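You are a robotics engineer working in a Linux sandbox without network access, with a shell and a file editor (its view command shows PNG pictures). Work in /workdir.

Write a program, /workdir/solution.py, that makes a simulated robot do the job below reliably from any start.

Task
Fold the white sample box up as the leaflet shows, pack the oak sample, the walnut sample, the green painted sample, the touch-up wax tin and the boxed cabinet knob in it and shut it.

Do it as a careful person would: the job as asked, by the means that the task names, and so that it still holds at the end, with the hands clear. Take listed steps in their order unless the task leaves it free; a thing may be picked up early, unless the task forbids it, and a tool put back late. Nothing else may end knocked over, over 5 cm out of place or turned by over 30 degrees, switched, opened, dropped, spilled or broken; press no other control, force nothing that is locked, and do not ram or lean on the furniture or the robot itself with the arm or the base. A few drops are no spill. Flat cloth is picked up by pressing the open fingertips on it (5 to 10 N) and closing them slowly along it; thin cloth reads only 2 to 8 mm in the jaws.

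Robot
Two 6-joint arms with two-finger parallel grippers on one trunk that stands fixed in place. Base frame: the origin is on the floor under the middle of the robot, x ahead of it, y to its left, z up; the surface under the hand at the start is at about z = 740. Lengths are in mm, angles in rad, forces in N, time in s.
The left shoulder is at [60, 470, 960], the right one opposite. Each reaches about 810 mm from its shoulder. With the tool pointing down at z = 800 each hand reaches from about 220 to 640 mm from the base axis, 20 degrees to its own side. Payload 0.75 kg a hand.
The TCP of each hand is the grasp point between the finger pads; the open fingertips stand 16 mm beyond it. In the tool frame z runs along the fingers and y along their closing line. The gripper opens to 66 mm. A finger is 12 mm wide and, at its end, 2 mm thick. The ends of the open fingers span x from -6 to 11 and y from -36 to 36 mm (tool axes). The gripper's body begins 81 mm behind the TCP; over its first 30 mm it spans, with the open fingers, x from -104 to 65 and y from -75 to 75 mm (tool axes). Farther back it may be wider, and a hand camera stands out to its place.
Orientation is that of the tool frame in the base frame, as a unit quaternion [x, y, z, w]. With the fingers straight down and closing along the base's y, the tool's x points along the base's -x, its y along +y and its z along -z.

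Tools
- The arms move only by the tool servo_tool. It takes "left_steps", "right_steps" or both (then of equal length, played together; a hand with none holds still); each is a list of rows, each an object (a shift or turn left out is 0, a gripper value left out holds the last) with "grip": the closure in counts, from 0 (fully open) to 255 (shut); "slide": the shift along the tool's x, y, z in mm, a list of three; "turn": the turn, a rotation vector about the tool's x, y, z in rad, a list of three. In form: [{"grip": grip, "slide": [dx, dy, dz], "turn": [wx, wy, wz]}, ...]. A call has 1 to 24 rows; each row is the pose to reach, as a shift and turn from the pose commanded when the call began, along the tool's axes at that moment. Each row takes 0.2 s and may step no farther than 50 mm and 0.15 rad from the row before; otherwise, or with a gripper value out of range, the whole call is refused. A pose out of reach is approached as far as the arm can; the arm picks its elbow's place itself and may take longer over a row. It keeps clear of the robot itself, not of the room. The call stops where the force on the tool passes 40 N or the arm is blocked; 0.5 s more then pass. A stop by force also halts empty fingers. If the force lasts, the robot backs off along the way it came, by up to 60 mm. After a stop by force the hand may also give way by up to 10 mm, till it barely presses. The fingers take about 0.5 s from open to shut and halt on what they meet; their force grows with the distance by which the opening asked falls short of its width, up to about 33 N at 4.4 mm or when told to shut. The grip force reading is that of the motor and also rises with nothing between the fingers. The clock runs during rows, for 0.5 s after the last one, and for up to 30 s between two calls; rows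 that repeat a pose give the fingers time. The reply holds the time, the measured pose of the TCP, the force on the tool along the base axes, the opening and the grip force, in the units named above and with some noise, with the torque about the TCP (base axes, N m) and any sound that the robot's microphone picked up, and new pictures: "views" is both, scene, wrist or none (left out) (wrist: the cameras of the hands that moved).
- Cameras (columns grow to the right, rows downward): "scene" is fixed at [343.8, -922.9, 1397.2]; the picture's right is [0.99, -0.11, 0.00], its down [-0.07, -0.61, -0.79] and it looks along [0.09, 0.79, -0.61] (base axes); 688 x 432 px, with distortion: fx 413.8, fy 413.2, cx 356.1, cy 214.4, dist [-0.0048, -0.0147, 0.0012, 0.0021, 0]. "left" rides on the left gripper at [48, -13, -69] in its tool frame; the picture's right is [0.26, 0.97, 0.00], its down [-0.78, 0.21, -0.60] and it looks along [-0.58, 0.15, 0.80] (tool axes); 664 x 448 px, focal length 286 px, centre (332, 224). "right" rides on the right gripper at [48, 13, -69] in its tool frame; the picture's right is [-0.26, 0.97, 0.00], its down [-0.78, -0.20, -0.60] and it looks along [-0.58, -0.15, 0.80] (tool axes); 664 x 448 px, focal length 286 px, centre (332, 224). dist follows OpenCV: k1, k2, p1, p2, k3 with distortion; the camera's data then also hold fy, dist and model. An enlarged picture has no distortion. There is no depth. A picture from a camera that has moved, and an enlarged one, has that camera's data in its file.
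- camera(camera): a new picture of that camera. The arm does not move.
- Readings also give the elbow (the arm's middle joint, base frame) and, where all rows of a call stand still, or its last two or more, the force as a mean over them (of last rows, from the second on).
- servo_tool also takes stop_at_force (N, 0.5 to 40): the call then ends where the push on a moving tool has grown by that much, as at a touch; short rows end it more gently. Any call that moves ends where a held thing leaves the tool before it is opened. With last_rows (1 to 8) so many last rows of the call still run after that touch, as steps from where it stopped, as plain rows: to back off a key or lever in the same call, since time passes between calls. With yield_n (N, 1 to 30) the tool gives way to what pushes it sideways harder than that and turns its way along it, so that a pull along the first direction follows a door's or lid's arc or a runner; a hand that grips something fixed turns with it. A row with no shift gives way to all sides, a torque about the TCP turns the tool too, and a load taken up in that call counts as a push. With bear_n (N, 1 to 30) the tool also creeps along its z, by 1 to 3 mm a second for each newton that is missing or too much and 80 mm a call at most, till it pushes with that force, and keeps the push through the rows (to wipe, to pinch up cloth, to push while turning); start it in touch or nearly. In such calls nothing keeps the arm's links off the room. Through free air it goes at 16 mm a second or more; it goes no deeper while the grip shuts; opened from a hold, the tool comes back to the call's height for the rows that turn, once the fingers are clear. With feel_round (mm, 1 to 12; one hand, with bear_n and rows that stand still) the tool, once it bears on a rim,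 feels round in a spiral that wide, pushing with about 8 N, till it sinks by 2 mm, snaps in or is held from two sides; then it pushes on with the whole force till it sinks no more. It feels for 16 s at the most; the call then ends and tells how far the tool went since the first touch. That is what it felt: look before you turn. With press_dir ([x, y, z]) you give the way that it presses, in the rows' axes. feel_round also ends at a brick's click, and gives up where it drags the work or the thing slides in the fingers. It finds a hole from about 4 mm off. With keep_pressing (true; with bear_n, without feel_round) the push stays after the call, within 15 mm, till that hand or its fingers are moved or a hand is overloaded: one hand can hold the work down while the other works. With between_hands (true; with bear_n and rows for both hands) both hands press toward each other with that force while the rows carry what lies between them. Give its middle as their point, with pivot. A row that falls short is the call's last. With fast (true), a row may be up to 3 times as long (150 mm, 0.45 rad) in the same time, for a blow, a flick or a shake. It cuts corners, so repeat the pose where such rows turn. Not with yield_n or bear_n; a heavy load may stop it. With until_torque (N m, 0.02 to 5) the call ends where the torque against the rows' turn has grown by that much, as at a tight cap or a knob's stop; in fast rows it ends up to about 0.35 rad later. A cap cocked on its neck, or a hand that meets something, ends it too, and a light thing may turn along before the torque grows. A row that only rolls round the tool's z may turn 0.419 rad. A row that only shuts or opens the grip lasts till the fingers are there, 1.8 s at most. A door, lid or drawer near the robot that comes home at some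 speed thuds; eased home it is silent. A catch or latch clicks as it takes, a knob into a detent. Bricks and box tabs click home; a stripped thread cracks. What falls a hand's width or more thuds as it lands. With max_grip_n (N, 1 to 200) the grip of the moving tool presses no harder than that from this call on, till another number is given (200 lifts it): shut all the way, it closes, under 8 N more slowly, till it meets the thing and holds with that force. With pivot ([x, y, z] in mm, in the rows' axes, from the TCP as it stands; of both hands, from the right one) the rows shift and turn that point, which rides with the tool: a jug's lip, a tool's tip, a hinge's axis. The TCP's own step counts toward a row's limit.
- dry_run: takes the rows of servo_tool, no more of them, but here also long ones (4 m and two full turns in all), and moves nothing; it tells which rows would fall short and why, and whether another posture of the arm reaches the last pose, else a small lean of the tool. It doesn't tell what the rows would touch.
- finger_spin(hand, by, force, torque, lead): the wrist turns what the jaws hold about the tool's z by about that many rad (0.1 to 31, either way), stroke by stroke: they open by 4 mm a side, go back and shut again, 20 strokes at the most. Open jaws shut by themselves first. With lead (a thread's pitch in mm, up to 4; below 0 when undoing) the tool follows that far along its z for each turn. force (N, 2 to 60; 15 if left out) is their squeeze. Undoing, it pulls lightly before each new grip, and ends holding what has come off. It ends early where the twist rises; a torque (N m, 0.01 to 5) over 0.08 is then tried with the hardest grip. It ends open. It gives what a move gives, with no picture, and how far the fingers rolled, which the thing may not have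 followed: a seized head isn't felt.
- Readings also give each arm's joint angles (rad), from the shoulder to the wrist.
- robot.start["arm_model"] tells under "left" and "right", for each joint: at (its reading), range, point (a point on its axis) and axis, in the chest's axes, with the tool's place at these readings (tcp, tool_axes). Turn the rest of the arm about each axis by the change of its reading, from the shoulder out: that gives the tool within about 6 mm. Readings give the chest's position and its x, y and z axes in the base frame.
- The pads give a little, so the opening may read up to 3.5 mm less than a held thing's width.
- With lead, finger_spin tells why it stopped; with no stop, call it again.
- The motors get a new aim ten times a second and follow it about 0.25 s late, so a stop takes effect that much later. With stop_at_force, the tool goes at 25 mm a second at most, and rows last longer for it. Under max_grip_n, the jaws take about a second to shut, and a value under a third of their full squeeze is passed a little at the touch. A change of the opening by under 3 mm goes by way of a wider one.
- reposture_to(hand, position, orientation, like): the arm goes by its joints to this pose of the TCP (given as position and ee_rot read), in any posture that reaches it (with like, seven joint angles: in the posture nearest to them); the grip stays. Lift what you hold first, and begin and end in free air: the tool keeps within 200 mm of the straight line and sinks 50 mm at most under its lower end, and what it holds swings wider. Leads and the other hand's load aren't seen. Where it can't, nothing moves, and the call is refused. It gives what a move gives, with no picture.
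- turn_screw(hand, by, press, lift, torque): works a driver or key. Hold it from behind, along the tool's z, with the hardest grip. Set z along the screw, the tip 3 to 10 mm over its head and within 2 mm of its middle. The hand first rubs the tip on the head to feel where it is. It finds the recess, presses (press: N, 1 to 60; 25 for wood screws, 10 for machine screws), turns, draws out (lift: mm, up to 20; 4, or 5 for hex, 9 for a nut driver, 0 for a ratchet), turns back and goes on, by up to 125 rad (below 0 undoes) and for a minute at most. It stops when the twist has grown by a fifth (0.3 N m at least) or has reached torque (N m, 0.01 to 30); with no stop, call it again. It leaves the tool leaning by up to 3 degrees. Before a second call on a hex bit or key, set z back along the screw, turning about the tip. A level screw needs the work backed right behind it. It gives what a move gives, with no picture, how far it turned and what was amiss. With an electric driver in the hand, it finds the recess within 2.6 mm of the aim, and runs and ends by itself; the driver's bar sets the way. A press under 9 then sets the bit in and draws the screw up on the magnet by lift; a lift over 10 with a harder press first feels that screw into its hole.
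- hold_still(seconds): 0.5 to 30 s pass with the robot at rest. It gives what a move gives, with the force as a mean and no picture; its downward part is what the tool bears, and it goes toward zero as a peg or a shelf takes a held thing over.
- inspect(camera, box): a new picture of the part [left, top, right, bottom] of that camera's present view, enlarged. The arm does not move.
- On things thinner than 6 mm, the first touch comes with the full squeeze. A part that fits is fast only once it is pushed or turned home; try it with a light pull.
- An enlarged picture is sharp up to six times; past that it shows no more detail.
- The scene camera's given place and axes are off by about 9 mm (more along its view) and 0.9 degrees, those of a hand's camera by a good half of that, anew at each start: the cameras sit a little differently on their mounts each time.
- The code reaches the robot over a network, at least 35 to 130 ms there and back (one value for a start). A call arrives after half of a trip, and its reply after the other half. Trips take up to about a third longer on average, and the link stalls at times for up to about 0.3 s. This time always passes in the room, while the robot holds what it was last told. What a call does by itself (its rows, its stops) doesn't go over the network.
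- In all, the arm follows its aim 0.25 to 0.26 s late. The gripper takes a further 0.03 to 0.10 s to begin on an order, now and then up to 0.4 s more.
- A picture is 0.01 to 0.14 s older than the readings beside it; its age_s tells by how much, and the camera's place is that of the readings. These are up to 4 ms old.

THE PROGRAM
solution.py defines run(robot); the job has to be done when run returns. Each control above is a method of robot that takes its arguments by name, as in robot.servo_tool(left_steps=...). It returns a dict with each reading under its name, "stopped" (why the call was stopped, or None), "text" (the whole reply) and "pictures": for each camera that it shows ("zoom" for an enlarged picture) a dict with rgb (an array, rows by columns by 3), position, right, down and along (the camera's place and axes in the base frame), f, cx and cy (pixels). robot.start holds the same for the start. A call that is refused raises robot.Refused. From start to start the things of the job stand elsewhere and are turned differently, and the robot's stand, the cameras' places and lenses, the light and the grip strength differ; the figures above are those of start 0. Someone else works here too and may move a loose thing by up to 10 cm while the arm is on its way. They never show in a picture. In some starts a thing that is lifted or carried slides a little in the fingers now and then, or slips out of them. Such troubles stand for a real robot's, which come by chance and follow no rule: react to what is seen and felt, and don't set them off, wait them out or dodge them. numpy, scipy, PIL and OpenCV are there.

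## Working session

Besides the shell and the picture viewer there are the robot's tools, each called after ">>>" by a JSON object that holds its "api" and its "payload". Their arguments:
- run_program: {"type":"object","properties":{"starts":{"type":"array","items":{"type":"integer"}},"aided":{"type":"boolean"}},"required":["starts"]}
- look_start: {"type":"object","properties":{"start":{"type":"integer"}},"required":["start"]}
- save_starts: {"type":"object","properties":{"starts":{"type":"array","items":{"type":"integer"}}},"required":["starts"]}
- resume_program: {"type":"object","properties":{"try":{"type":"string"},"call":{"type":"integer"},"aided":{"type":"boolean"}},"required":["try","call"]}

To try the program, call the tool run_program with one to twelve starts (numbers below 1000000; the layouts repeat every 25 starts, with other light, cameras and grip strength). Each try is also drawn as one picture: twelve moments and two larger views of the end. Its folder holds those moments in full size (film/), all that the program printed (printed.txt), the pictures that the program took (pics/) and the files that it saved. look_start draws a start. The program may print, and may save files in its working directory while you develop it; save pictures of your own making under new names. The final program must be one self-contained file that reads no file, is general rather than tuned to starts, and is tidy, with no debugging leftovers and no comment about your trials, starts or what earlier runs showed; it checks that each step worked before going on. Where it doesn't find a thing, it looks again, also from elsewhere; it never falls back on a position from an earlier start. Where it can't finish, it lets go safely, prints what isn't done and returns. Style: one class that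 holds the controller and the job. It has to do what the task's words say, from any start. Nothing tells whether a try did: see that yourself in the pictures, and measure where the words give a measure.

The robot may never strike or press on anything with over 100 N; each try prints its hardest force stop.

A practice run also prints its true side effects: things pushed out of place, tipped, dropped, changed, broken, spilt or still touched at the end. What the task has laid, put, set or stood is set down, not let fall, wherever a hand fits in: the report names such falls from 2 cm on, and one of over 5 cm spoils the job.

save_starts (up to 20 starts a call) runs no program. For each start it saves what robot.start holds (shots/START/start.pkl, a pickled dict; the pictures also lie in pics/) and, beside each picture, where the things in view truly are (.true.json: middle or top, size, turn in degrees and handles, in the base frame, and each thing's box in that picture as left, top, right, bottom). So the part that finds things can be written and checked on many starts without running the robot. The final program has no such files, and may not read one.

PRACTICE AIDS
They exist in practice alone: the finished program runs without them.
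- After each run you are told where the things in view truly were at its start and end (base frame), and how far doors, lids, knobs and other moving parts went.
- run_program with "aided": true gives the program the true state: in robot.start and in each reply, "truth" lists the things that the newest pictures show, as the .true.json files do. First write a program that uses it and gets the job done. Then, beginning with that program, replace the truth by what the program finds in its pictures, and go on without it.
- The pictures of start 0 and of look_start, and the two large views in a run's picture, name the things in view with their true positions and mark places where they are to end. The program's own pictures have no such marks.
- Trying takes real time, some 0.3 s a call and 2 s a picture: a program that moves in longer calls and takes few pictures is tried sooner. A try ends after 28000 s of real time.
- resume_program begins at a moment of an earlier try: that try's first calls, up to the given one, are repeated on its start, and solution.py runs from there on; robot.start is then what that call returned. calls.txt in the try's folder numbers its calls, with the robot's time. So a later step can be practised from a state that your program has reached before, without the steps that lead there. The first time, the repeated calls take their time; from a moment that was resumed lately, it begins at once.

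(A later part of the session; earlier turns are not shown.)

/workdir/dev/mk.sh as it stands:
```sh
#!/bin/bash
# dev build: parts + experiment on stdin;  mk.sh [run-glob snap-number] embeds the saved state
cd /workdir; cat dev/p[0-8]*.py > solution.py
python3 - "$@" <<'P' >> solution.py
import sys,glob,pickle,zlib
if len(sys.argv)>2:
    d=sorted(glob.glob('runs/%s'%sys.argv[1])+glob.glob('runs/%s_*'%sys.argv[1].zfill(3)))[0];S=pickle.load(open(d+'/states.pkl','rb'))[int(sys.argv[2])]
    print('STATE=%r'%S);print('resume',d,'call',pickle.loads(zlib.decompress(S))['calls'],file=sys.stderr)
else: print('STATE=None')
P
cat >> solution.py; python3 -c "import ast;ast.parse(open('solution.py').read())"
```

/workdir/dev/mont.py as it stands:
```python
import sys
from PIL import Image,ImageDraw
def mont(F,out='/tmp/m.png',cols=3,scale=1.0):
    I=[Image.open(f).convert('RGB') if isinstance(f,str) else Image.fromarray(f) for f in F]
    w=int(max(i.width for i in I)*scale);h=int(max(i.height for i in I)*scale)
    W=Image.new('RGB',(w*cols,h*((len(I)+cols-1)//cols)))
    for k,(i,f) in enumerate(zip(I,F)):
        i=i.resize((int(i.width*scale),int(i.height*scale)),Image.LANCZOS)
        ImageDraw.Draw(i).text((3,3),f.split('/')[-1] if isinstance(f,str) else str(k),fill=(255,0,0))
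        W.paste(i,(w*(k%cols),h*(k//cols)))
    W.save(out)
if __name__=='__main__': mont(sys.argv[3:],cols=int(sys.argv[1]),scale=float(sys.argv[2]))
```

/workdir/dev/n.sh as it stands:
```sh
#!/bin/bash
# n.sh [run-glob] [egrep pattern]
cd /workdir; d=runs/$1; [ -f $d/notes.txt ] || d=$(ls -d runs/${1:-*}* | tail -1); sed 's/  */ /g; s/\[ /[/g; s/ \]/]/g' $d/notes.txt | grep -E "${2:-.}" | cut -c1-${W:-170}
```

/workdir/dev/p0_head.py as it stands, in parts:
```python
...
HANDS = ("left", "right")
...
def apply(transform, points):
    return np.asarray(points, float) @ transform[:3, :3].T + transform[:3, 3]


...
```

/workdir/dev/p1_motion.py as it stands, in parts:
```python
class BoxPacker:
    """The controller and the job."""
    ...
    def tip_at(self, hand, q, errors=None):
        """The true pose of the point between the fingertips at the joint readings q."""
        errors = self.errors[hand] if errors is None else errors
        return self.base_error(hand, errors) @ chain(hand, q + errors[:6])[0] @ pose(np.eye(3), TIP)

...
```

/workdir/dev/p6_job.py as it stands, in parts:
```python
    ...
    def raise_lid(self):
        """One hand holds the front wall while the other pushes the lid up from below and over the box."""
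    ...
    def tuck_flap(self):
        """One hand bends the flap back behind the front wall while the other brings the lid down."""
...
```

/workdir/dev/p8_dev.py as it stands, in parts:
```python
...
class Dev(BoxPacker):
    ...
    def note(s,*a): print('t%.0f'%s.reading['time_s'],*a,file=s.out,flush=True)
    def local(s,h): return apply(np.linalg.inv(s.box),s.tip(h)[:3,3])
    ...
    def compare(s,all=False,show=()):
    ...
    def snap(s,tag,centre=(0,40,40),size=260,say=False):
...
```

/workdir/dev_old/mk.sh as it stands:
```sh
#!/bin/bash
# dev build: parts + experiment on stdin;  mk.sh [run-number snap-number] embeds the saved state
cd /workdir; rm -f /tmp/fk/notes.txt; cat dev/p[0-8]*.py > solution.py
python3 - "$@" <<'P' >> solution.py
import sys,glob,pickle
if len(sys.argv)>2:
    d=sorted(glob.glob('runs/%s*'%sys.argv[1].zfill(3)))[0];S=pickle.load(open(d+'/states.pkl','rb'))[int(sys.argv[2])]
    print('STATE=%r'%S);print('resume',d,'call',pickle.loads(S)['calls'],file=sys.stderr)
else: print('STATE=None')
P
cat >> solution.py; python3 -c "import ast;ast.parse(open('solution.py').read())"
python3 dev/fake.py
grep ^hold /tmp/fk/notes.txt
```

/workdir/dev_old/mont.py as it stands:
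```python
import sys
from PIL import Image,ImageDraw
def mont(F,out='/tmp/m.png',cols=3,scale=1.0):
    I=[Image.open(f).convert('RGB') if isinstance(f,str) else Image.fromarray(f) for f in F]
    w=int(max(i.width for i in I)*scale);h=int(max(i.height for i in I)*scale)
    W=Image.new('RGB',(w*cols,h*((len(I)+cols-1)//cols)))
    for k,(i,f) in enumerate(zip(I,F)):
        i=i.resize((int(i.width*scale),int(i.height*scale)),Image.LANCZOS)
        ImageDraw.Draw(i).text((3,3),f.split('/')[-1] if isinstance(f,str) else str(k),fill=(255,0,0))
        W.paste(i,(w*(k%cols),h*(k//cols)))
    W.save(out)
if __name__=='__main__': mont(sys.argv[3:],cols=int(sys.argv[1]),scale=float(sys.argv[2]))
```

```bash
cd /workdir; d=runs/093_start61; python3 dev/mont.py 3 0.7 $d/s018* $d/s029* $d/s030* $d/s031* $d/s033* $d/s035*; grep -A12 "folding the front wall #16" $d/notes.txt | cut -c1-400; grep -B6 -A6 "not done" runs/093_start53/notes.txt | cut -c1-200
```

```text
t434 > folding the front wall #16
t440   v34 confi box 408 -37 -2.5 err 4.2 -0.5 -0.1 ag 32/33
t460   force [20.1 35.7] go pry
t464   v35 pry box 408 -37 -2.6 err 3.6 -0.7 -0.1 ag 36/36
t478   #17 curl_front box 408 -37 -2.6 err 3.3 -0.5 -0.2 FW50/87 WT45/84 IW30/48
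t489 STOP a move ended early: stopped in row 2 (right hand): the held thing left the tool; the commanded pose is now the measured one [(array([ 4.6, 75.4,  5.9]), [0.2, -1.7, 2.0]), (array([ -5.5, -65.9,  39.5]), [1.1, 1.5, 2.4])]
t489 !! folding the front wall a move ended early: stopped in row 2 (right hand): the held thing left the tool; the commanded pose is now the measured one
t489   #18 trouble box 408 -37 -2.6 err 2.3 -2.5 -0.2 FW50/89 WT45/65
t499   v36 watch box 411 -10 -3.0 err 3.9 -1.0 -0.1 IW30/25 ag 128/148
t499 > folding the front wall #19
t499   drag to 421 -39 0
t503   v37 confi box 411 -9 -2.9 err 3.9 -0.2 0.0 IW30/25 ag 140/143
t514   v38 watch box 420 -36 -0.8 err 4.0 -0.9 -0.1 IW30/25 ag 141/153
t220   v20 confi box 394 -78 0.9 err -2.0 1.8 -0.4 ag 73/74
t242   v21 pry box 388 -81 -2.1 err -1.6 1.3 -0.4 ag 66/66
t260   v22 pry box 384 -83 -3.7 err -1.6 0.5 -0.4 ag 64/67
t270   #5 fold_flap box 384 -83 -3.7 err 6.6 3.9 3.5 RS8/148 RFE0/-30 RBE0/-30
t277   v23 watch box 376 -87 -7.5 err -2.0 -0.5 -0.3 RS85/? RFE-13/? RBE-13/? ag 187/195
t277   v23 watch gree 635 -413 err [ 1.4 -3.5  9.2]
t277 !! not done
t277 > folding the far side #6
t283   v24 confi box 376 -86 -7.6 err -2.0 0.9 -0.4 ag 55/55
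t294   #7 fold_flap box 376 -86 -7.6 err -1.8 0.9 -0.4 RS85/161 RFE-13/-78 RBE-13/-78
t301   v25 watch box 376 -88 -7.6 err -1.7 -0.3 -0.5 RS94/? RFE-44/? RBE-42/? ag 177/182
t301 > folding the near back ear #8
t308   v26 confi box 376 -87 -7.4 err -1.6 0.6 -0.3 ag 66/77
```

View /tmp/m.png

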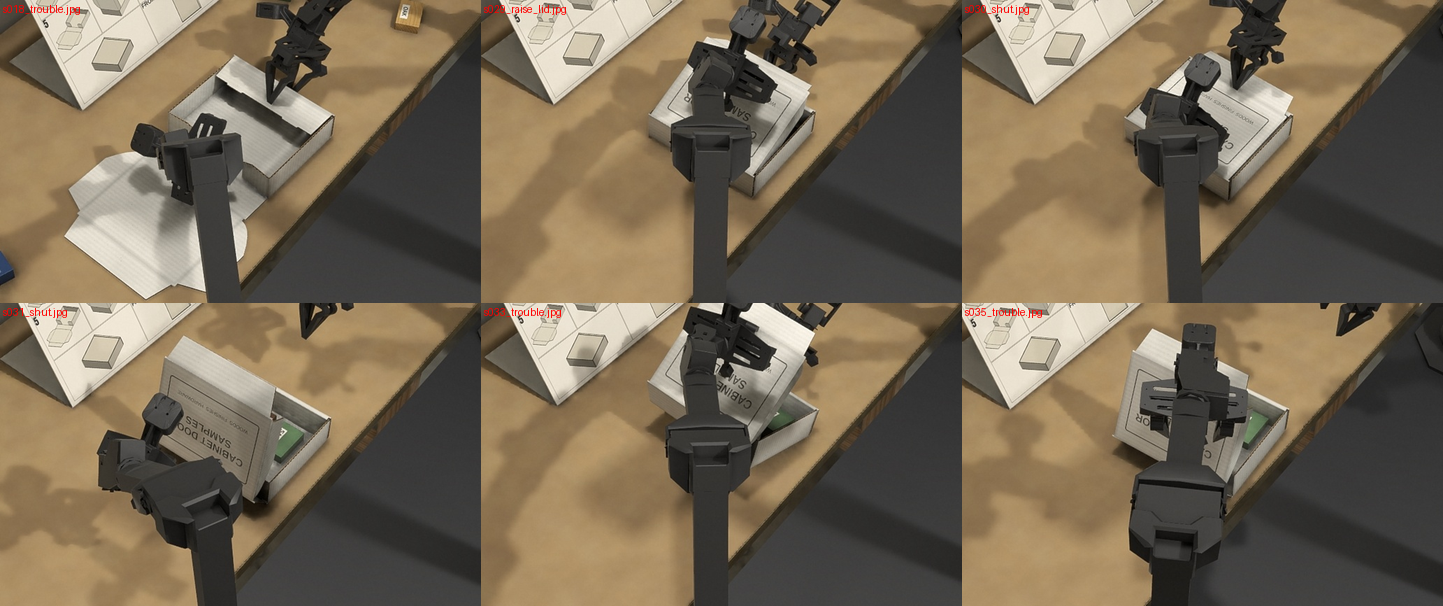

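```bash
cd /workdir/dev; cat t.sh; cat show.sh; ./mk.sh 093_start61 29 <<'E'
class X(Dev):
    def move(s,ways,*a,**k):
        n=len(next(iter(ways.values())))
        for i in range(n):
            BoxPacker.move(s,{h:w[i:i+1] for h,w in ways.items()},*a,**k)
            s.snap('t',(0,-40,60),170,say=True);s.note('     ',*[(s.local(h),apply(np.linalg.inv(s.box),s.tip_at(h,s.aim[h])[:3,3])) for h in HANDS])
def run(robot):
    s=X(robot);Dev.always=['back','lid','flap'];s.tuck_flap()
E
```

```text
#!/bin/bash
./n.sh $1 | sed 's/box.*err [^A-Zt]*//; s/(array(\[[^]]*\]), [0-9.]*) (array/(/; s/[0-9]*\///g' | paste -sd' ' | sed 's/t[0-9]* #/\n#/g'
#!/bin/bash
# show.sh cols scale [glob]
cd /workdir; d=${D:-$(ls -d runs/* | tail -1)}; [ -z "$Q" ] && cat $d/notes.txt; python3 dev/mont.py ${1:-4} ${2:-0.6} $(eval ls $d/${3:-s*.jpg})resume runs/093_start61 call 467
```

>>> {"api": "resume_program", "payload": {"try": "093_start61", "call": 467, "aided": true}}

```text
start 61: the program ran to its end; ended at 986 s after 32 calls; force stops 0; side effects: sample box lid is still touched; picture: runs/094_start61/film.png
truly, at the start (base frame, mm): white sample box middle [436.0, -127.0, 741.0], turned -2.0 degrees; oak sample middle [339.0, -469.0, 749.0], turned 112.0 degrees; white sample box inside top [436.0, -125.0, 743.0], turned -2.0 degrees; walnut sample middle [495.0, -416.0, 749.0], turned 65.0 degrees; green painted sample middle [584.0, -389.0, 749.0], turned 113.0 degrees; touch-up wax tin middle [333.0, 300.0, 750.0], turned 39.0 degrees; boxed cabinet knob middle [550.0, 458.0, 752.0], turned -107.0 degrees; white sample box left lid wing middle [315.0, 114.0, 741.0], turned to 0.0 degrees (shut 90.0, open 0.0); white sample box left back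 ear middle [301.0, -5.0, 741.0], turned to 0.0 degrees (shut 90.0, open 0.0); white sample box lid middle [443.0, 107.0, 741.0], turned to 0.0 degrees (shut 90.0, open 0.0); white sample box back wall middle [440.0, -7.0, 741.0], turned to -0.0 degrees (shut 90.0, open 0.0); white sample box left front ear middle [294.0, -240.0, 741.0], turned to -0.0 degrees (shut 90.0, open 0.0); white sample box lid flap middle [447.0, 216.0, 741.0], turned to 0.0 degrees (shut 90.0, open 0.0); white sample box front wall middle [433.0, -246.0, 741.0], turned to -0.0 degrees (shut 90.0, open 0.0); white sample box wall top middle [432.0, -277.0, 741.0], turned to -0.0 degrees (shut 90.0, open 0.0); white sample box inner wall middle [431.0, -307.0, 741.0], turned to -0.0 degrees (shut 90.0, open 0.0)
truly, at the end (base frame, mm): white sample box middle [383.0, -35.0, 741.0], turned 0.0 degrees; white sample box inside top [383.0, -34.0, 743.0], turned 0.0 degrees; touch-up wax tin middle [337.0, 9.0, 753.0], turned 39.0 degrees; boxed cabinet knob middle [409.0, 8.0, 755.0], turned -179.0 degrees; white sample box lid middle [383.0, -28.0, 797.0], turned to 91.7 degrees (shut 90.0, open 0.0); white sample box wall top middle [383.0, -124.0, 797.0], turned to 82.0 degrees (shut 90.0, open 0.0); white sample box back wall middle [384.0, 57.0, 769.0], turned to 87.7 degrees (shut 90.0, open 0.0); white sample box lid flap middle [383.0, -116.0, 775.0], turned to 88.0 degrees (shut 90.0, open 0.0); white sample box inner wall middle [383.0, -120.0, 770.0], turned to 97.2 degrees (shut 90.0, open 0.0); white sample box front wall middle [383.0, -127.0, 769.0], turned to 89.5 degrees (shut 90.0, open 0.0); white sample box left back ear middle [301.0, 53.0, 769.0], turned to 89.5 degrees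 (shut 90.0, open 0.0); white sample box right back ear middle [465.0, 53.0, 768.0], turned to 89.5 degrees (shut 90.0, open 0.0); white sample box left lid wing middle [279.0, -32.0, 776.0], turned to 95.6 degrees (shut 90.0, open 0.0); white sample box right lid wing middle [487.0, -32.0, 776.0], turned to 100.4 degrees (shut 90.0, open 0.0); white sample box left side middle [272.0, -35.0, 769.0], turned to 89.2 degrees (shut 90.0, open 0.0); white sample box right side middle [494.0, -36.0, 769.0], turned to 91.2 degrees (shut 90.0, open 0.0)
truly, parts that move: white sample box left lid wing turns from 90 (shut) to 0 (open) degrees: 0 at the start, 0 to 164.8 on the way, 95.6 at the end; white sample box left back ear turns from 90 (shut) to 0 (open) degrees: 0 at the start, -70.1 to 167.5 on the way, 89.5 at the end; white sample box lid turns from 90 (shut) to 0 (open) degrees: 0 at the start, -0.9 to 91.7 on the way, 91.7 at the end; white sample box back wall turns from 90 (shut) to 0 (open) degrees: -0 at the start, -0.1 to 87.7 on the way, 87.7 at the end; white sample box left front ear turns from 90 (shut) to 0 (open) degrees: -0 at the start, -70.2 to 164.8 on the way, 89.6 at the end; white sample box lid flap turns from 90 (shut) to 0 (open) degrees: 0 at the start, 0 to 106.6 on the way, 88 at the end; white sample box front wall turns from 90 (shut) to 0 (open) degrees: -0 at the start, -0.2 to 90.5 on the way, 89.5 at the end; white sample box wall top turns from 90 (shut) to 0 (open) degrees: -0 at the start, -0.3 to 97.5 on the way, 82 at the end
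```

```bash
cd /workdir; d=$(ls -d runs/* | tail -1); sed 's/array//g' $d/notes.txt | paste - - | sed 's/box 388 -37 0.3//; s/t[0-9]* //g; s/  */ /g' | cut -c1-220; Q=1 dev/show.sh 5 0.42
```

```text
 #30 err 3.9 -0.1 -0.0 BW50/? LID40/66 FLAP58/58	 (([ -2.9, -4.3, 114.7]), ([ -0. , -2. , 114.6])) (([ 1.5, -95.4, 28.6]), ([ 0. , -97.5, 30.4]))
 #31 err 3.8 -0.3 0.1 BW50/86 LID40/67 FLAP58/58	 (([-5.6, 39.6, 90.7]), ([-0. , 45.6, 87.1])) (([ 1.5, -95.4, 28.7]), ([ 0. , -97.5, 30.4]))
 #32 err 3.8 -0.3 0.1 BW50/86 LID40/67 FLAP58/58	 (([-5.3, 41.9, 89.4]), ([-0. , 45.6, 87.1])) (([ -0.8, -141.6, 60.5]), ([ 0. , -141.5, 60.4]))
 #33 err 3.8 -0.3 0.1 BW50/86 LID40/67 FLAP58/58	 (([-5.2, 42.1, 89.4]), ([-0. , 45.6, 87.1])) (([ 0.5, -99.8, 144.8]), ([ -0. , -101.4, 147.3]))
 #34 err 3.8 -0.3 0.1 BW50/86 LID40/66 FLAP58/58	 (([-5.2, 42.3, 89.5]), ([-0. , 45.6, 87.1])) (([ 1.8, -90. , 128.3]), ([ -0. , -87.7, 126.3]))
 #35 err 3.8 -0.3 0.1 BW50/87 LID40/65 FLAP58/62	 (([-3.2, 41.4, 90.6]), ([-0. , 45.1, 86.3])) (([ 1.5, -87.3, 122.7]), ([ 0. , -86.5, 119.8]))
 #36 err 3.8 -0.3 0.1 BW50/87 LID40/68 FLAP58/68	 (([-3.1, 40.2, 87.2]), ([-0. , 44.1, 84.7])) (([ 0.3, -84.7, 112.5]), ([ -0. , -84.4, 109.4]))
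 #37 err 3.8 -0.7 0.1 BW50/87 LID40/71 FLAP58/86	 (([-3.5, 38.9, 85.6]), ([-0. , 43.1, 83. ])) (([ -0.3, -78.7, 101.1]), ([ 0. , -80. , 99.5]))
 #38 err 4.2 -1.0 0.3 BW50/86 LID40/74 FLAP58/99	 (([-4.3, 37.1, 84.2]), ([ 0. , 42.2, 81.3])) (([ -0.7, -73.4, 92.2]), ([ 0. , -75.8, 91.6]))
 #39 err 4.8 -1.7 0.6 BW50/86 LID40/77 FLAP58/103	 (([-4.6, 35.5, 80.3]), ([ 0. , 40.3, 76.9])) (([ -1.9, -73.2, 80.4]), ([ -0. , -78.2, 76.9]))
 #40 err 4.8 -1.7 0.6 BW50/87 LID40/80 FLAP58/104	 (([-4.4, 34.2, 77.2]), ([-0. , 39. , 73.3])) (([ -1.5, -74.4, 71.1]), ([ -0. , -79.6, 67. ]))
 #41 err 4.8 -1.7 0.6 BW50/87 LID40/83 FLAP58/92	 (([-4.3, 33.2, 73.7]), ([ 0. , 38.4, 71.5])) (([ -4.3, -80. , 70.3]), ([ -0. , -82.5, 68.5]))
 #42 err 4.8 -2.0 0.6 BW50/88 LID40/91 FLAP58/88	 (([-4.6, 33. , 64.6]), ([-0. , 37.2, 65.8])) (([ -1.6, -110.6, 76.7]), ([ -0. , -109.3, 74.7]))
 #43 err 4.8 -2.0 0.6 BW50/88 LID40/92 FLAP58/88	 (([-4.6, 33. , 64.4]), ([-0. , 37.2, 65.8])) (([ 1.8, -103.4, 103.4]), ([ 0. , -101.5, 100.4]))
 #44 err 4.8 -2.0 0.6 BW50/88 LID40/92 FLAP58/88	 (([-4.6, 33. , 64.2]), ([-0. , 37.2, 65.8])) (([ 1.9, -67.6, 112.1]), ([ 0. , -66.5, 110.4]))
```

View /tmp/m.png

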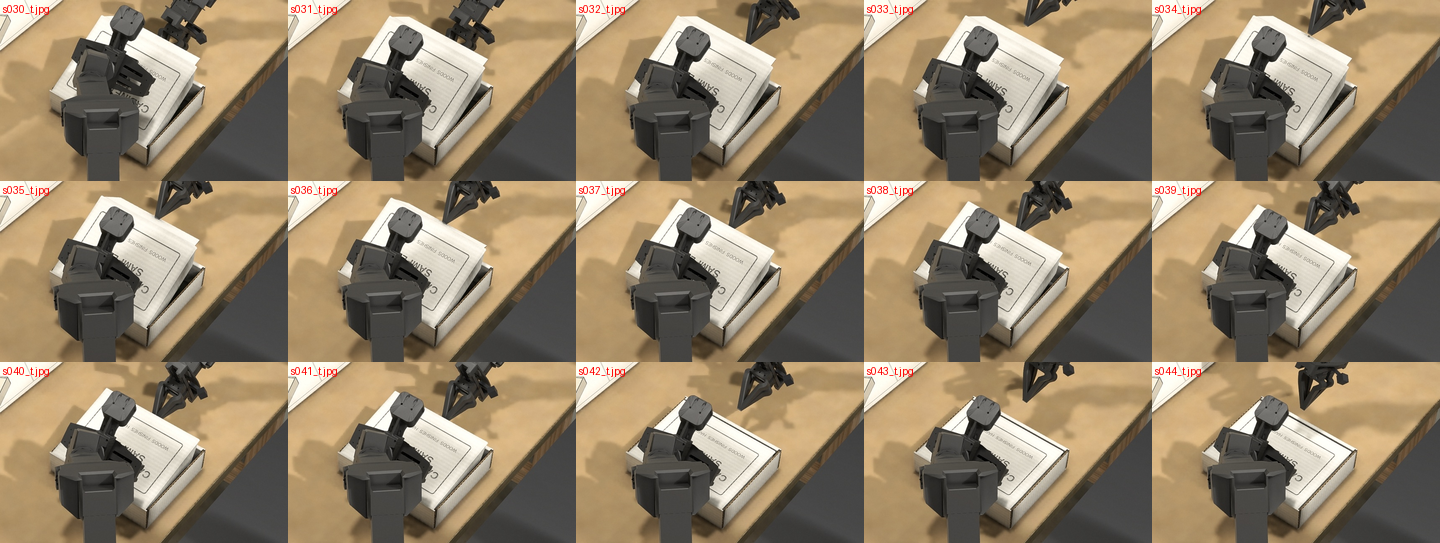

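```bash
cd /workdir/dev; cat > stepwise.txt <<'E'
class X(Dev):
    fine=();centre=(0,40,60)
    def move(s,ways,*a,**k):
        f=sys._getframe(1);by=(f.f_back if f.f_code.co_name=='go' else f).f_code.co_name
        if by not in s.fine: return BoxPacker.move(s,ways,*a,**k)
        n=len(next(iter(ways.values())))
        for i in range(n):
            BoxPacker.move(s,{h:w[i:i+1] for h,w in ways.items()},*a,**k)
            s.snap('t',s.centre,190);s.note('#%d'%s.n,s.compare().partition('err')[2],*[(h[0],s.local(h).round(),np.round(s.reading[h+'_ft_force'])) for h in ways])
E
(cat stepwise.txt; cat <<'E'
def run(robot):
    s=X(robot);X.fine=['raise_lid'];Dev.always=['back','lid',('wing',-1),('ear',-1,1),('ear',1,1),('wing',1)]
    with suppress(Unfinished): s.raise_lid()
E
) | ./mk.sh 093_start61 32
```

```text
resume runs/093_start61 call 484
```

>>> {"api": "resume_program", "payload": {"try": "093_start61", "call": 484, "aided": true}}

```text
start 61: the program ran to its end; ended at 1035 s after 44 calls; force stops 1, the hardest at 40 N; side effects: sample box front is still touched; sample box lid is still touched; sample knob does not stay where it was left; sample box does not stay where it was left; sample wax does not stay where it was left; picture: runs/095_start61/film.png
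truly, at the start (base frame, mm): white sample box middle [436.0, -127.0, 741.0], turned -2.0 degrees; oak sample middle [339.0, -469.0, 749.0], turned 112.0 degrees; white sample box inside top [436.0, -125.0, 743.0], turned -2.0 degrees; walnut sample middle [495.0, -416.0, 749.0], turned 65.0 degrees; green painted sample middle [584.0, -389.0, 749.0], turned 113.0 degrees; touch-up wax tin middle [333.0, 300.0, 750.0], turned 39.0 degrees; boxed cabinet knob middle [550.0, 458.0, 752.0], turned -107.0 degrees; white sample box left lid wing middle [315.0, 114.0, 741.0], turned to 0.0 degrees (shut 90.0, open 0.0); white sample box left back ear middle [301.0, -5.0, 741.0], turned to 0.0 degrees (shut 90.0, open 0.0); white sample box lid middle [443.0, 107.0, 741.0], turned to 0.0 degrees (shut 90.0, open 0.0); white sample box back wall middle [440.0, -7.0, 741.0], turned to -0.0 degrees (shut 90.0, open 0.0); white sample box left front ear middle [294.0, -240.0, 741.0], turned to -0.0 degrees (shut 90.0, open 0.0); white sample box lid flap middle [447.0, 216.0, 741.0], turned to 0.0 degrees (shut 90.0, open 0.0); white sample box front wall middle [433.0, -246.0, 741.0], turned to -0.0 degrees (shut 90.0, open 0.0); white sample box wall top middle [432.0, -277.0, 741.0], turned to -0.0 degrees (shut 90.0, open 0.0); white sample box inner wall middle [431.0, -307.0, 741.0], turned to -0.0 degrees (shut 90.0, open 0.0)
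truly, at the end (base frame, mm): white sample box middle [398.0, -41.0, 770.0], turned -4.0 degrees; oak sample middle [457.0, -77.0, 771.0], turned 85.0 degrees; white sample box inside top [398.0, -40.0, 772.0], turned -4.0 degrees; walnut sample middle [399.0, -74.0, 771.0], turned 84.0 degrees; green painted sample middle [337.0, -67.0, 772.0], turned 86.0 degrees; boxed cabinet knob middle [426.0, -10.0, 795.0], turned 175.0 degrees; white sample box front wall middle [392.0, -136.0, 768.0], turned to 90.4 degrees (shut 90.0, open 0.0); white sample box wall top middle [391.0, -141.0, 795.0], turned to 87.5 degrees (shut 90.0, open 0.0); white sample box inner wall middle [392.0, -129.0, 770.0], turned to 91.7 degrees (shut 90.0, open 0.0); white sample box lid flap middle [393.0, -109.0, 962.0], turned to 24.9 degrees (shut 90.0, open 0.0); white sample box lid middle [400.0, -17.0, 906.0], turned to 59.5 degrees (shut 90.0, open 0.0); white sample box left lid wing middle [297.0, -25.0, 891.0], turned to 102.3 degrees (shut 90.0, open 0.0); white sample box right lid wing middle [501.0, -40.0, 891.0], turned to 103.3 degrees (shut 90.0, open 0.0); white sample box right side middle [508.0, -57.0, 797.0], turned to 91.4 degrees (shut 90.0, open 0.0); white sample box left side middle [287.0, -42.0, 797.0], turned to 91.4 degrees (shut 90.0, open 0.0); white sample box back wall middle [405.0, 49.0, 827.0], turned to 65.3 degrees (shut 90.0, open 0.0)
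truly, parts that move: white sample box left lid wing turns from 90 (shut) to 0 (open) degrees: 0 at the start, 0 to 102.3 on the way, 102.3 at the end; white sample box left back ear turns from 90 (shut) to 0 (open) degrees: 0 at the start, 0 to 107.9 on the way, 107.9 at the end; white sample box lid turns from 90 (shut) to 0 (open) degrees: 0 at the start, 0 to 91.2 on the way, 59.5 at the end; white sample box back wall turns from 90 (shut) to 0 (open) degrees: -0 at the start, -0 to 90.6 on the way, 65.3 at the end; white sample box left front ear turns from 90 (shut) to 0 (open) degrees: -0 at the start, -0 to -0 on the way, -0 at the end; white sample box lid flap turns from 90 (shut) to 0 (open) degrees: 0 at the start, 0 to 58.1 on the way, 24.9 at the end; white sample box front wall turns from 90 (shut) to 0 (open) degrees: -0 at the start, -0 to 90.4 on the way, 90.4 at the end; white sample box wall top turns from 90 (shut) to 0 (open) degrees: -0 at the start, -0 to 88.5 on the way, 87.5 at the end
```

```bash
cd /workdir; d=$(ls -d runs/* | tail -1); sed 's/array//g; s/[0-9-]*\///g; s/t[0-9]* //; s/\. */ /g; s/  */ /g; s/WT[0-9]* IW[0-9]*//' $d/notes.txt | cut -c1-160; Q=1 dev/show.sh 6 0.36
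```

```text
 v88 confi box 389 -30 -0 4 err 3 9 -1 7 -0 2 LBE? RBE90  BW? LID54 LW96 RW101 FLAP25 ag 17
#33 3 8 -0 4 0 0 LBE88 RBE90  BW49 LID54 LW? RW101 ('l', ([ 0 , 351 , 22 ]), ([-4 , -1 , 3 ]))
#34 3 8 -0 4 0 0 LBE88 RBE90  BW49 LID54 LW? RW101 ('l', ([ 0 , 296 , 18 ]), ([-4 , 1 , 3 ]))
#35 3 8 -0 4 0 0 LBE88 RBE90  BW49 LID54 LW? RW101 ('l', ([ 1 , 277 , 37 ]), ([-3 , 0 , 4 ]))
#36 3 8 -0 4 0 0 LBE88 RBE90  BW49 LID54 LW? RW101 ('l', ([ 0 , 272 , 73 ]), ([-4 , 0 , 4 ]))
#37 3 8 -0 4 0 0 LBE88 RBE90  BW49 LID54 LW96 RW? ('l', ([ -3 , 248 , 115 ]), ([ 3 , 0 , -5 ]))
#38 3 8 -0 4 0 0 LBE? RBE?  BW49 LID54 LW96 RW101 FLAP25 ('l', ([ -2 , 216 , 152 ]), ([-0 , 0 , -4 ]))
#39 3 8 -0 4 0 0 LBE? RBE?  BW49 LID54 LW96 RW101 FLAP25 ('l', ([ -2 , 171 , 178 ]), ([-0 , 0 , -3 ]))
#40 3 8 -0 4 0 0 LBE88 RBE?  BW49 LID54 LW96 RW? FLAP25 ('l', ([ -5 , 122 , 191 ]), ([-1 , 1 , -5 ]))
#41 3 8 -0 4 0 1 LBE88 RBE?  BW54 LID55 LW96 RW? FLAP25 ('l', ([ -4 , 75 , 196 ]), ([-5 , 5 , 1 ]))
#42 3 8 -0 4 0 1 LBE88 RBE?  BW54 LID55 LW96 RW? FLAP25 ('r', ([ -0 , -88 , 32 ]), ([ 0 , -0 , 5 ]))
#43 3 8 -0 4 0 1 LBE88 RBE?  BW54 LID56 LW96 RW? FLAP25 ('r', ([ -0 , -88 , 32 ]), ([1 , 2 , 0 ]))
#44 3 6 -0 4 0 1 LBE88 RBE?  BW54 LID56 LW96 RW? FLAP25 ('r', ([ -0 , -88 , 32 ]), ([ 1 , 2 , -0 ]))
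#45 3 6 -0 4 0 1 LBE88 RBE?  BW54 LID56 LW96 RW? FLAP25 ('r', ([ 0 , -86 , 75 ]), ([ 2 , 0 , -3 ]))
#46 3 6 -0 4 0 1 LBE88 RBE?  BW54 LID56 LW96 RW? FLAP25 ('r', ([ 2 , -136 , 71 ]), ([ 5 , 4 , -4 ]))
#47 3 6 -0 4 0 1 LBE88 RBE?  BW54 LID56 LW96 RW? FLAP25 ('r', ([ -1 , -111 , 36 ]), ([1 , 2 , 2 ]))
#48 3 6 -0 4 0 1 LBE88 RBE?  BW54 LID56 LW96 RW? FLAP25 ('r', ([ 1 , -96 , 32 ]), ([-3 , -2 , 4 ]))
#49 3 6 -0 4 0 1 LBE88 RBE?  BW58 LID58 LW96 RW? FLAP25 ('l', ([ -6 , 50 , 207 ]), ([-0 , 1 , -5 ]))
#50 -2 4 3 2 1 8 tilt3 LBE98 RBE?  BW60 LID61 LW96 RW? FLAP25 ('l', ([ 5 , 17 , 208 ]), ([-7 , 12 , 9 ]))
#51 -8 8 7 2 3 5 tilt11 LBE? RBE?  BW63 LID60 LW101 RW102 FLAP25 ('l', ([ 10 , -21 , 217 ]), ([-8 , 16 , 22 ]))
STOP a move ended early: stopped in row 3 (left hand): the force on the tool passed its limit at 40 N (the readings are from after the stop); the commanded pose
```

View /tmp/m.png

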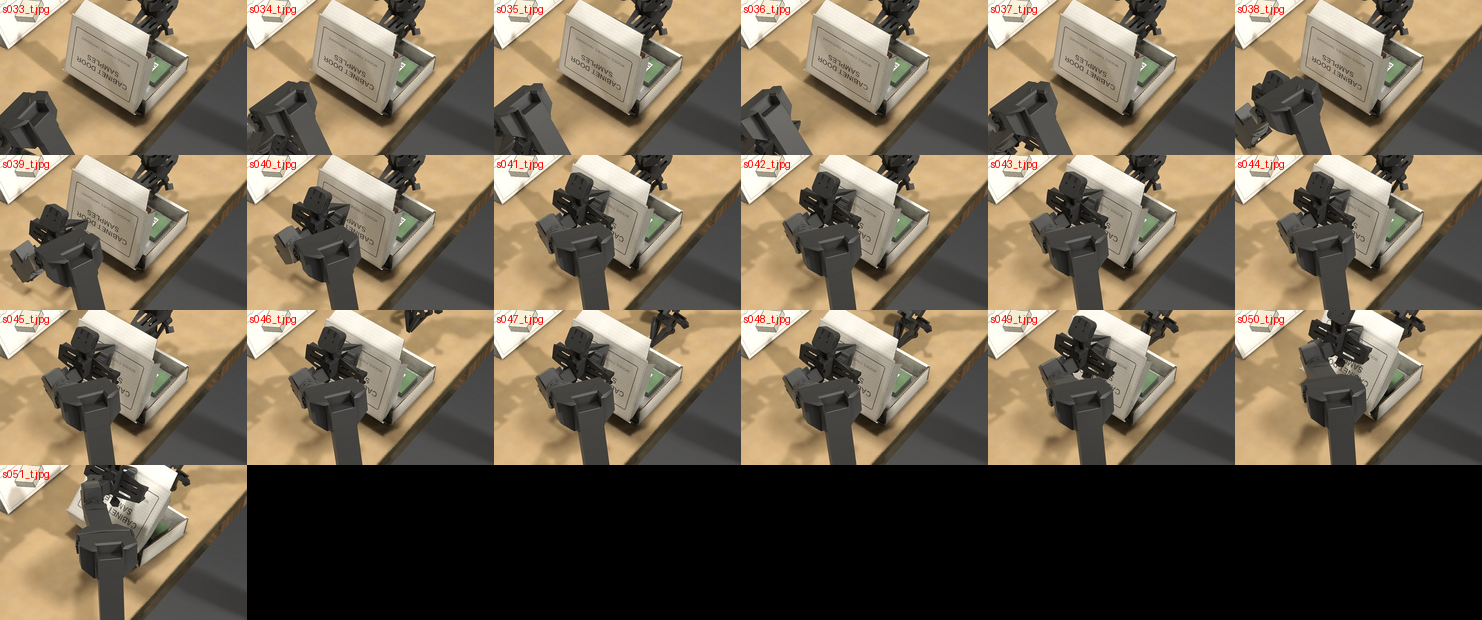

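```bash
cd /workdir/dev; cat > split.txt <<'E'
class X(Dev):
    cuts=(5,7,8)
    def move(s,ways,*a,**k):
        if len(ways)<2: return BoxPacker.move(s,ways,*a,**k)
        n=len(next(iter(ways.values())));c=[0,*s.cuts,n]
        for i,j in zip(c,c[1:]):
            BoxPacker.move(s,{h:w[i:j] for h,w in ways.items()},*a,**k)
            s.snap('t',(0,-40,60),170);s.note('#%d'%j,s.compare().partition('err')[2],*[(h[0],s.local(h).round()) for h in ways])
E
cat > c.sh <<'E'
#!/bin/bash
cd /workdir; for d in $(ls -d runs/* | tail -${1:-1}); do echo $d; sed 's/array//g; s/[0-9-]*\///g; s/^t[0-9]* //; s/\.\([], ]\)/\1/g; s/  */ /g' $d/notes.txt | cut -c1-${W:-160}; done
E
chmod +x c.sh
(cat split.txt; cat <<'E'
def run(robot):
    s=X(robot);X.cuts=(7,8);Dev.always=['back','lid','flap'];s.tuck_flap()
E
) | ./mk.sh 093_start61 29
```

```text
resume runs/093_start61 call 467
```

>>> {"api": "resume_program", "payload": {"try": "093_start61", "call": 467, "aided": true}}

```text
start 61: the program ran to its end; ended at 981 s after 13 calls; force stops 0; side effects: sample box lid is still touched; picture: runs/096_start61/film.png
truly, at the start (base frame, mm): white sample box middle [436.0, -127.0, 741.0], turned -2.0 degrees; oak sample middle [339.0, -469.0, 749.0], turned 112.0 degrees; white sample box inside top [436.0, -125.0, 743.0], turned -2.0 degrees; walnut sample middle [495.0, -416.0, 749.0], turned 65.0 degrees; green painted sample middle [584.0, -389.0, 749.0], turned 113.0 degrees; touch-up wax tin middle [333.0, 300.0, 750.0], turned 39.0 degrees; boxed cabinet knob middle [550.0, 458.0, 752.0], turned -107.0 degrees; white sample box left lid wing middle [315.0, 114.0, 741.0], turned to 0.0 degrees (shut 90.0, open 0.0); white sample box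 left back ear middle [301.0, -5.0, 741.0], turned to 0.0 degrees (shut 90.0, open 0.0); white sample box lid middle [443.0, 107.0, 741.0], turned to 0.0 degrees (shut 90.0, open 0.0); white sample box back wall middle [440.0, -7.0, 741.0], turned to -0.0 degrees (shut 90.0, open 0.0); white sample box left front ear middle [294.0, -240.0, 741.0], turned to -0.0 degrees (shut 90.0, open 0.0); white sample box lid flap middle [447.0, 216.0, 741.0], turned to 0.0 degrees (shut 90.0, open 0.0); white sample box front wall middle [433.0, -246.0, 741.0], turned to -0.0 degrees (shut 90.0, open 0.0); white sample box wall top middle [432.0, -277.0, 741.0], turned to -0.0 degrees (shut 90.0, open 0.0); white sample box inner wall middle [431.0, -307.0, 741.0], turned to -0.0 degrees (shut 90.0, open 0.0)
truly, at the end (base frame, mm): white sample box middle [387.0, -30.0, 741.0], turned 0.0 degrees; white sample box lid middle [387.0, -23.0, 804.0], turned to 86.5 degrees (shut 90.0, open 0.0); white sample box wall top middle [387.0, -118.0, 796.0], turned to 91.3 degrees (shut 90.0, open 0.0); white sample box lid flap middle [387.0, -126.0, 796.0], turned to 48.3 degrees (shut 90.0, open 0.0); white sample box back wall middle [386.0, 63.0, 769.0], turned to 88.4 degrees (shut 90.0, open 0.0); white sample box inner wall middle [387.0, -114.0, 769.0], turned to 88.0 degrees (shut 90.0, open 0.0); white sample box front wall middle [387.0, -121.0, 769.0], turned to 89.5 degrees (shut 90.0, open 0.0); white sample box left back ear middle [304.0, 58.0, 769.0], turned to 90.1 degrees (shut 90.0, open 0.0); white sample box left lid wing middle [282.0, -28.0, 783.0], turned to 96.0 degrees (shut 90.0, open 0.0); white sample box right lid wing middle [490.0, -28.0, 783.0],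 turned to 100.9 degrees (shut 90.0, open 0.0); white sample box left side middle [275.0, -30.0, 769.0], turned to 89.3 degrees (shut 90.0, open 0.0); white sample box right side middle [498.0, -29.0, 769.0], turned to 91.2 degrees (shut 90.0, open 0.0); leaflet middle [763.0, -105.0, 873.0], turned -92.0 degrees
truly, parts that move: white sample box left lid wing turns from 90 (shut) to 0 (open) degrees: 0 at the start, 0 to 96.2 on the way, 96 at the end; white sample box left back ear turns from 90 (shut) to 0 (open) degrees: 0 at the start, 0 to 96 on the way, 90.1 at the end; white sample box lid turns from 90 (shut) to 0 (open) degrees: 0 at the start, 0 to 86.5 on the way, 86.5 at the end; white sample box back wall turns from 90 (shut) to 0 (open) degrees: -0 at the start, -0 to 90.6 on the way, 88.4 at the end; white sample box left front ear turns from 90 (shut) to 0 (open) degrees: -0 at the start, -0 to -0 on the way, -0 at the end; white sample box lid flap turns from 90 (shut) to 0 (open) degrees: 0 at the start, 0 to 91.9 on the way, 48.3 at the end; white sample box front wall turns from 90 (shut) to 0 (open) degrees: -0 at the start, -0 to 90.2 on the way, 89.5 at the end; white sample box wall top turns from 90 (shut) to 0 (open) degrees: -0 at the start, -0 to 91.3 on the way, 91.3 at the end
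```

```bash
cd /workdir; dev/c.sh; for d in runs/08[24]_* runs/090_* runs/093_*; do echo $(basename $d) $(grep -E "#[0-9]+ (raise_lid|shut )" $d/notes.txt | head -2 | sed 's/.*err//; s/[0-9]*\///g'); done
```

```text
runs/096_start61
#7 2.0 -8.3 0.3 WT91 IW88 BW86 LID78 FLAP89 ('r', ([ 2, -72, 82])) ('l', ([-0, 34, 81]))
#8 2.0 -8.3 0.3 WT91 IW88 BW89 LID75 FLAP92 ('r', ([ -3, -78, 72])) ('l', ([-1, 31, 82]))
#9 1.4 -7.7 0.2 WT91 IW88 BW88 LID86 FLAP49 ('r', ([ 0, -108, 74])) ('l', ([-1, 32, 70]))
082_start13 0.6 2.1 1.3 LID68 0.9 0.1 1.8 LBE90 BW88 LID93 FLAP86
082_start14 0.8 1.9 0.1 LID68 0.9 -0.5 0.0 BW88 LID93 FLAP87
082_start16 3.9 -2.6 0.3 LID68 3.9 -3.6 0.3 LBE90 BW90 LID92 FLAP89
082_start17
082_start18 2.1 6.7 0.2 LID67 1.8 5.8 0.5 LBE90 BW88 LID94 FLAP86
082_start19
084_start20
084_start21 0.3 3.5 0.5 LID67 0.4 2.3 0.5 BW88 LID94 FLAP86
084_start22
084_start23 3.9 3.1 -0.0 LID68 5.1 -1.0 1.0 BW88 LID94 FLAP86
084_start24 5.3 6.4 0.4 LID67 6.0 5.3 0.8 BW88 LID93 FLAP86
084_start44 -5.0 -0.1 -0.4 LID67 -3.7 -4.4 0.4 BW88 LID93 FLAP86
090_start17 1.8 -4.9 -0.4 LID67 2.7 -6.5 -0.3 BW88 LID93 FLAP87
090_start20 -2.5 3.0 1.3 LID67 -2.3 1.6 1.2 BW88 LID93 FLAP87
090_start22 -0.2 2.7 0.4 LID68 -0.2 1.1 0.4 LBE90 BW88 LID94 FLAP86
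090_start25 0.5 2.9 -0.2 LID68 1.4 -3.1 0.6 BW88 LID93 FLAP87
090_start29
090_start30 -2.3 -0.1 -0.4 LID68 -2.3 1.8 -0.9 BW88 LID93 FLAP87
090_start31 0.5 -1.4 -0.4 LID68 0.4 -2.8 -0.2 BW88 LID93 FLAP86
090_start35
093_start29 7.0 3.1 0.1 LID68 7.9 -1.1 1.4 LBE90 BW88 LID94 FLAP86
093_start35 0.7 4.9 0.1 LID67 0.6 3.6 0.2 LBE90 BW88 LID93 FLAP87
093_start47 -0.3 1.0 0.1 LID68 0.2 -2.0 1.0 BW88 LID94 FLAP86
093_start51 0.3 4.0 -0.4 LID68 0.1 2.7 -0.3 BW88 LID94 FLAP86
093_start52 -0.2 -1.9 -0.1 LID68 -0.2 -3.5 -0.2 LBE90 BW88 LID93 FLAP86
093_start53 -0.6 1.9 -0.2 LID68 0.2 -2.0 -0.1 LBE90 RBE90 BW88 LID93 FLAP87
093_start57 -0.1 0.1 0.9 LID67 1.7 -6.4 2.2 LBE90 RBE90 BW88 LID94 FLAP86
093_start58 3.6 4.5 -0.4 LID68 3.6 2.6 0.3 BW88 LID93 FLAP86
093_start59 1.6 4.3 0.2 LID67 2.3 2.9 -0.1 LBE90 BW88 LID93 FLAP87
093_start61 3.8 0.4 -0.0 LID67 2.8 -8.7 0.6 WT88 IW91 BW88 LID91 FLAP3
```

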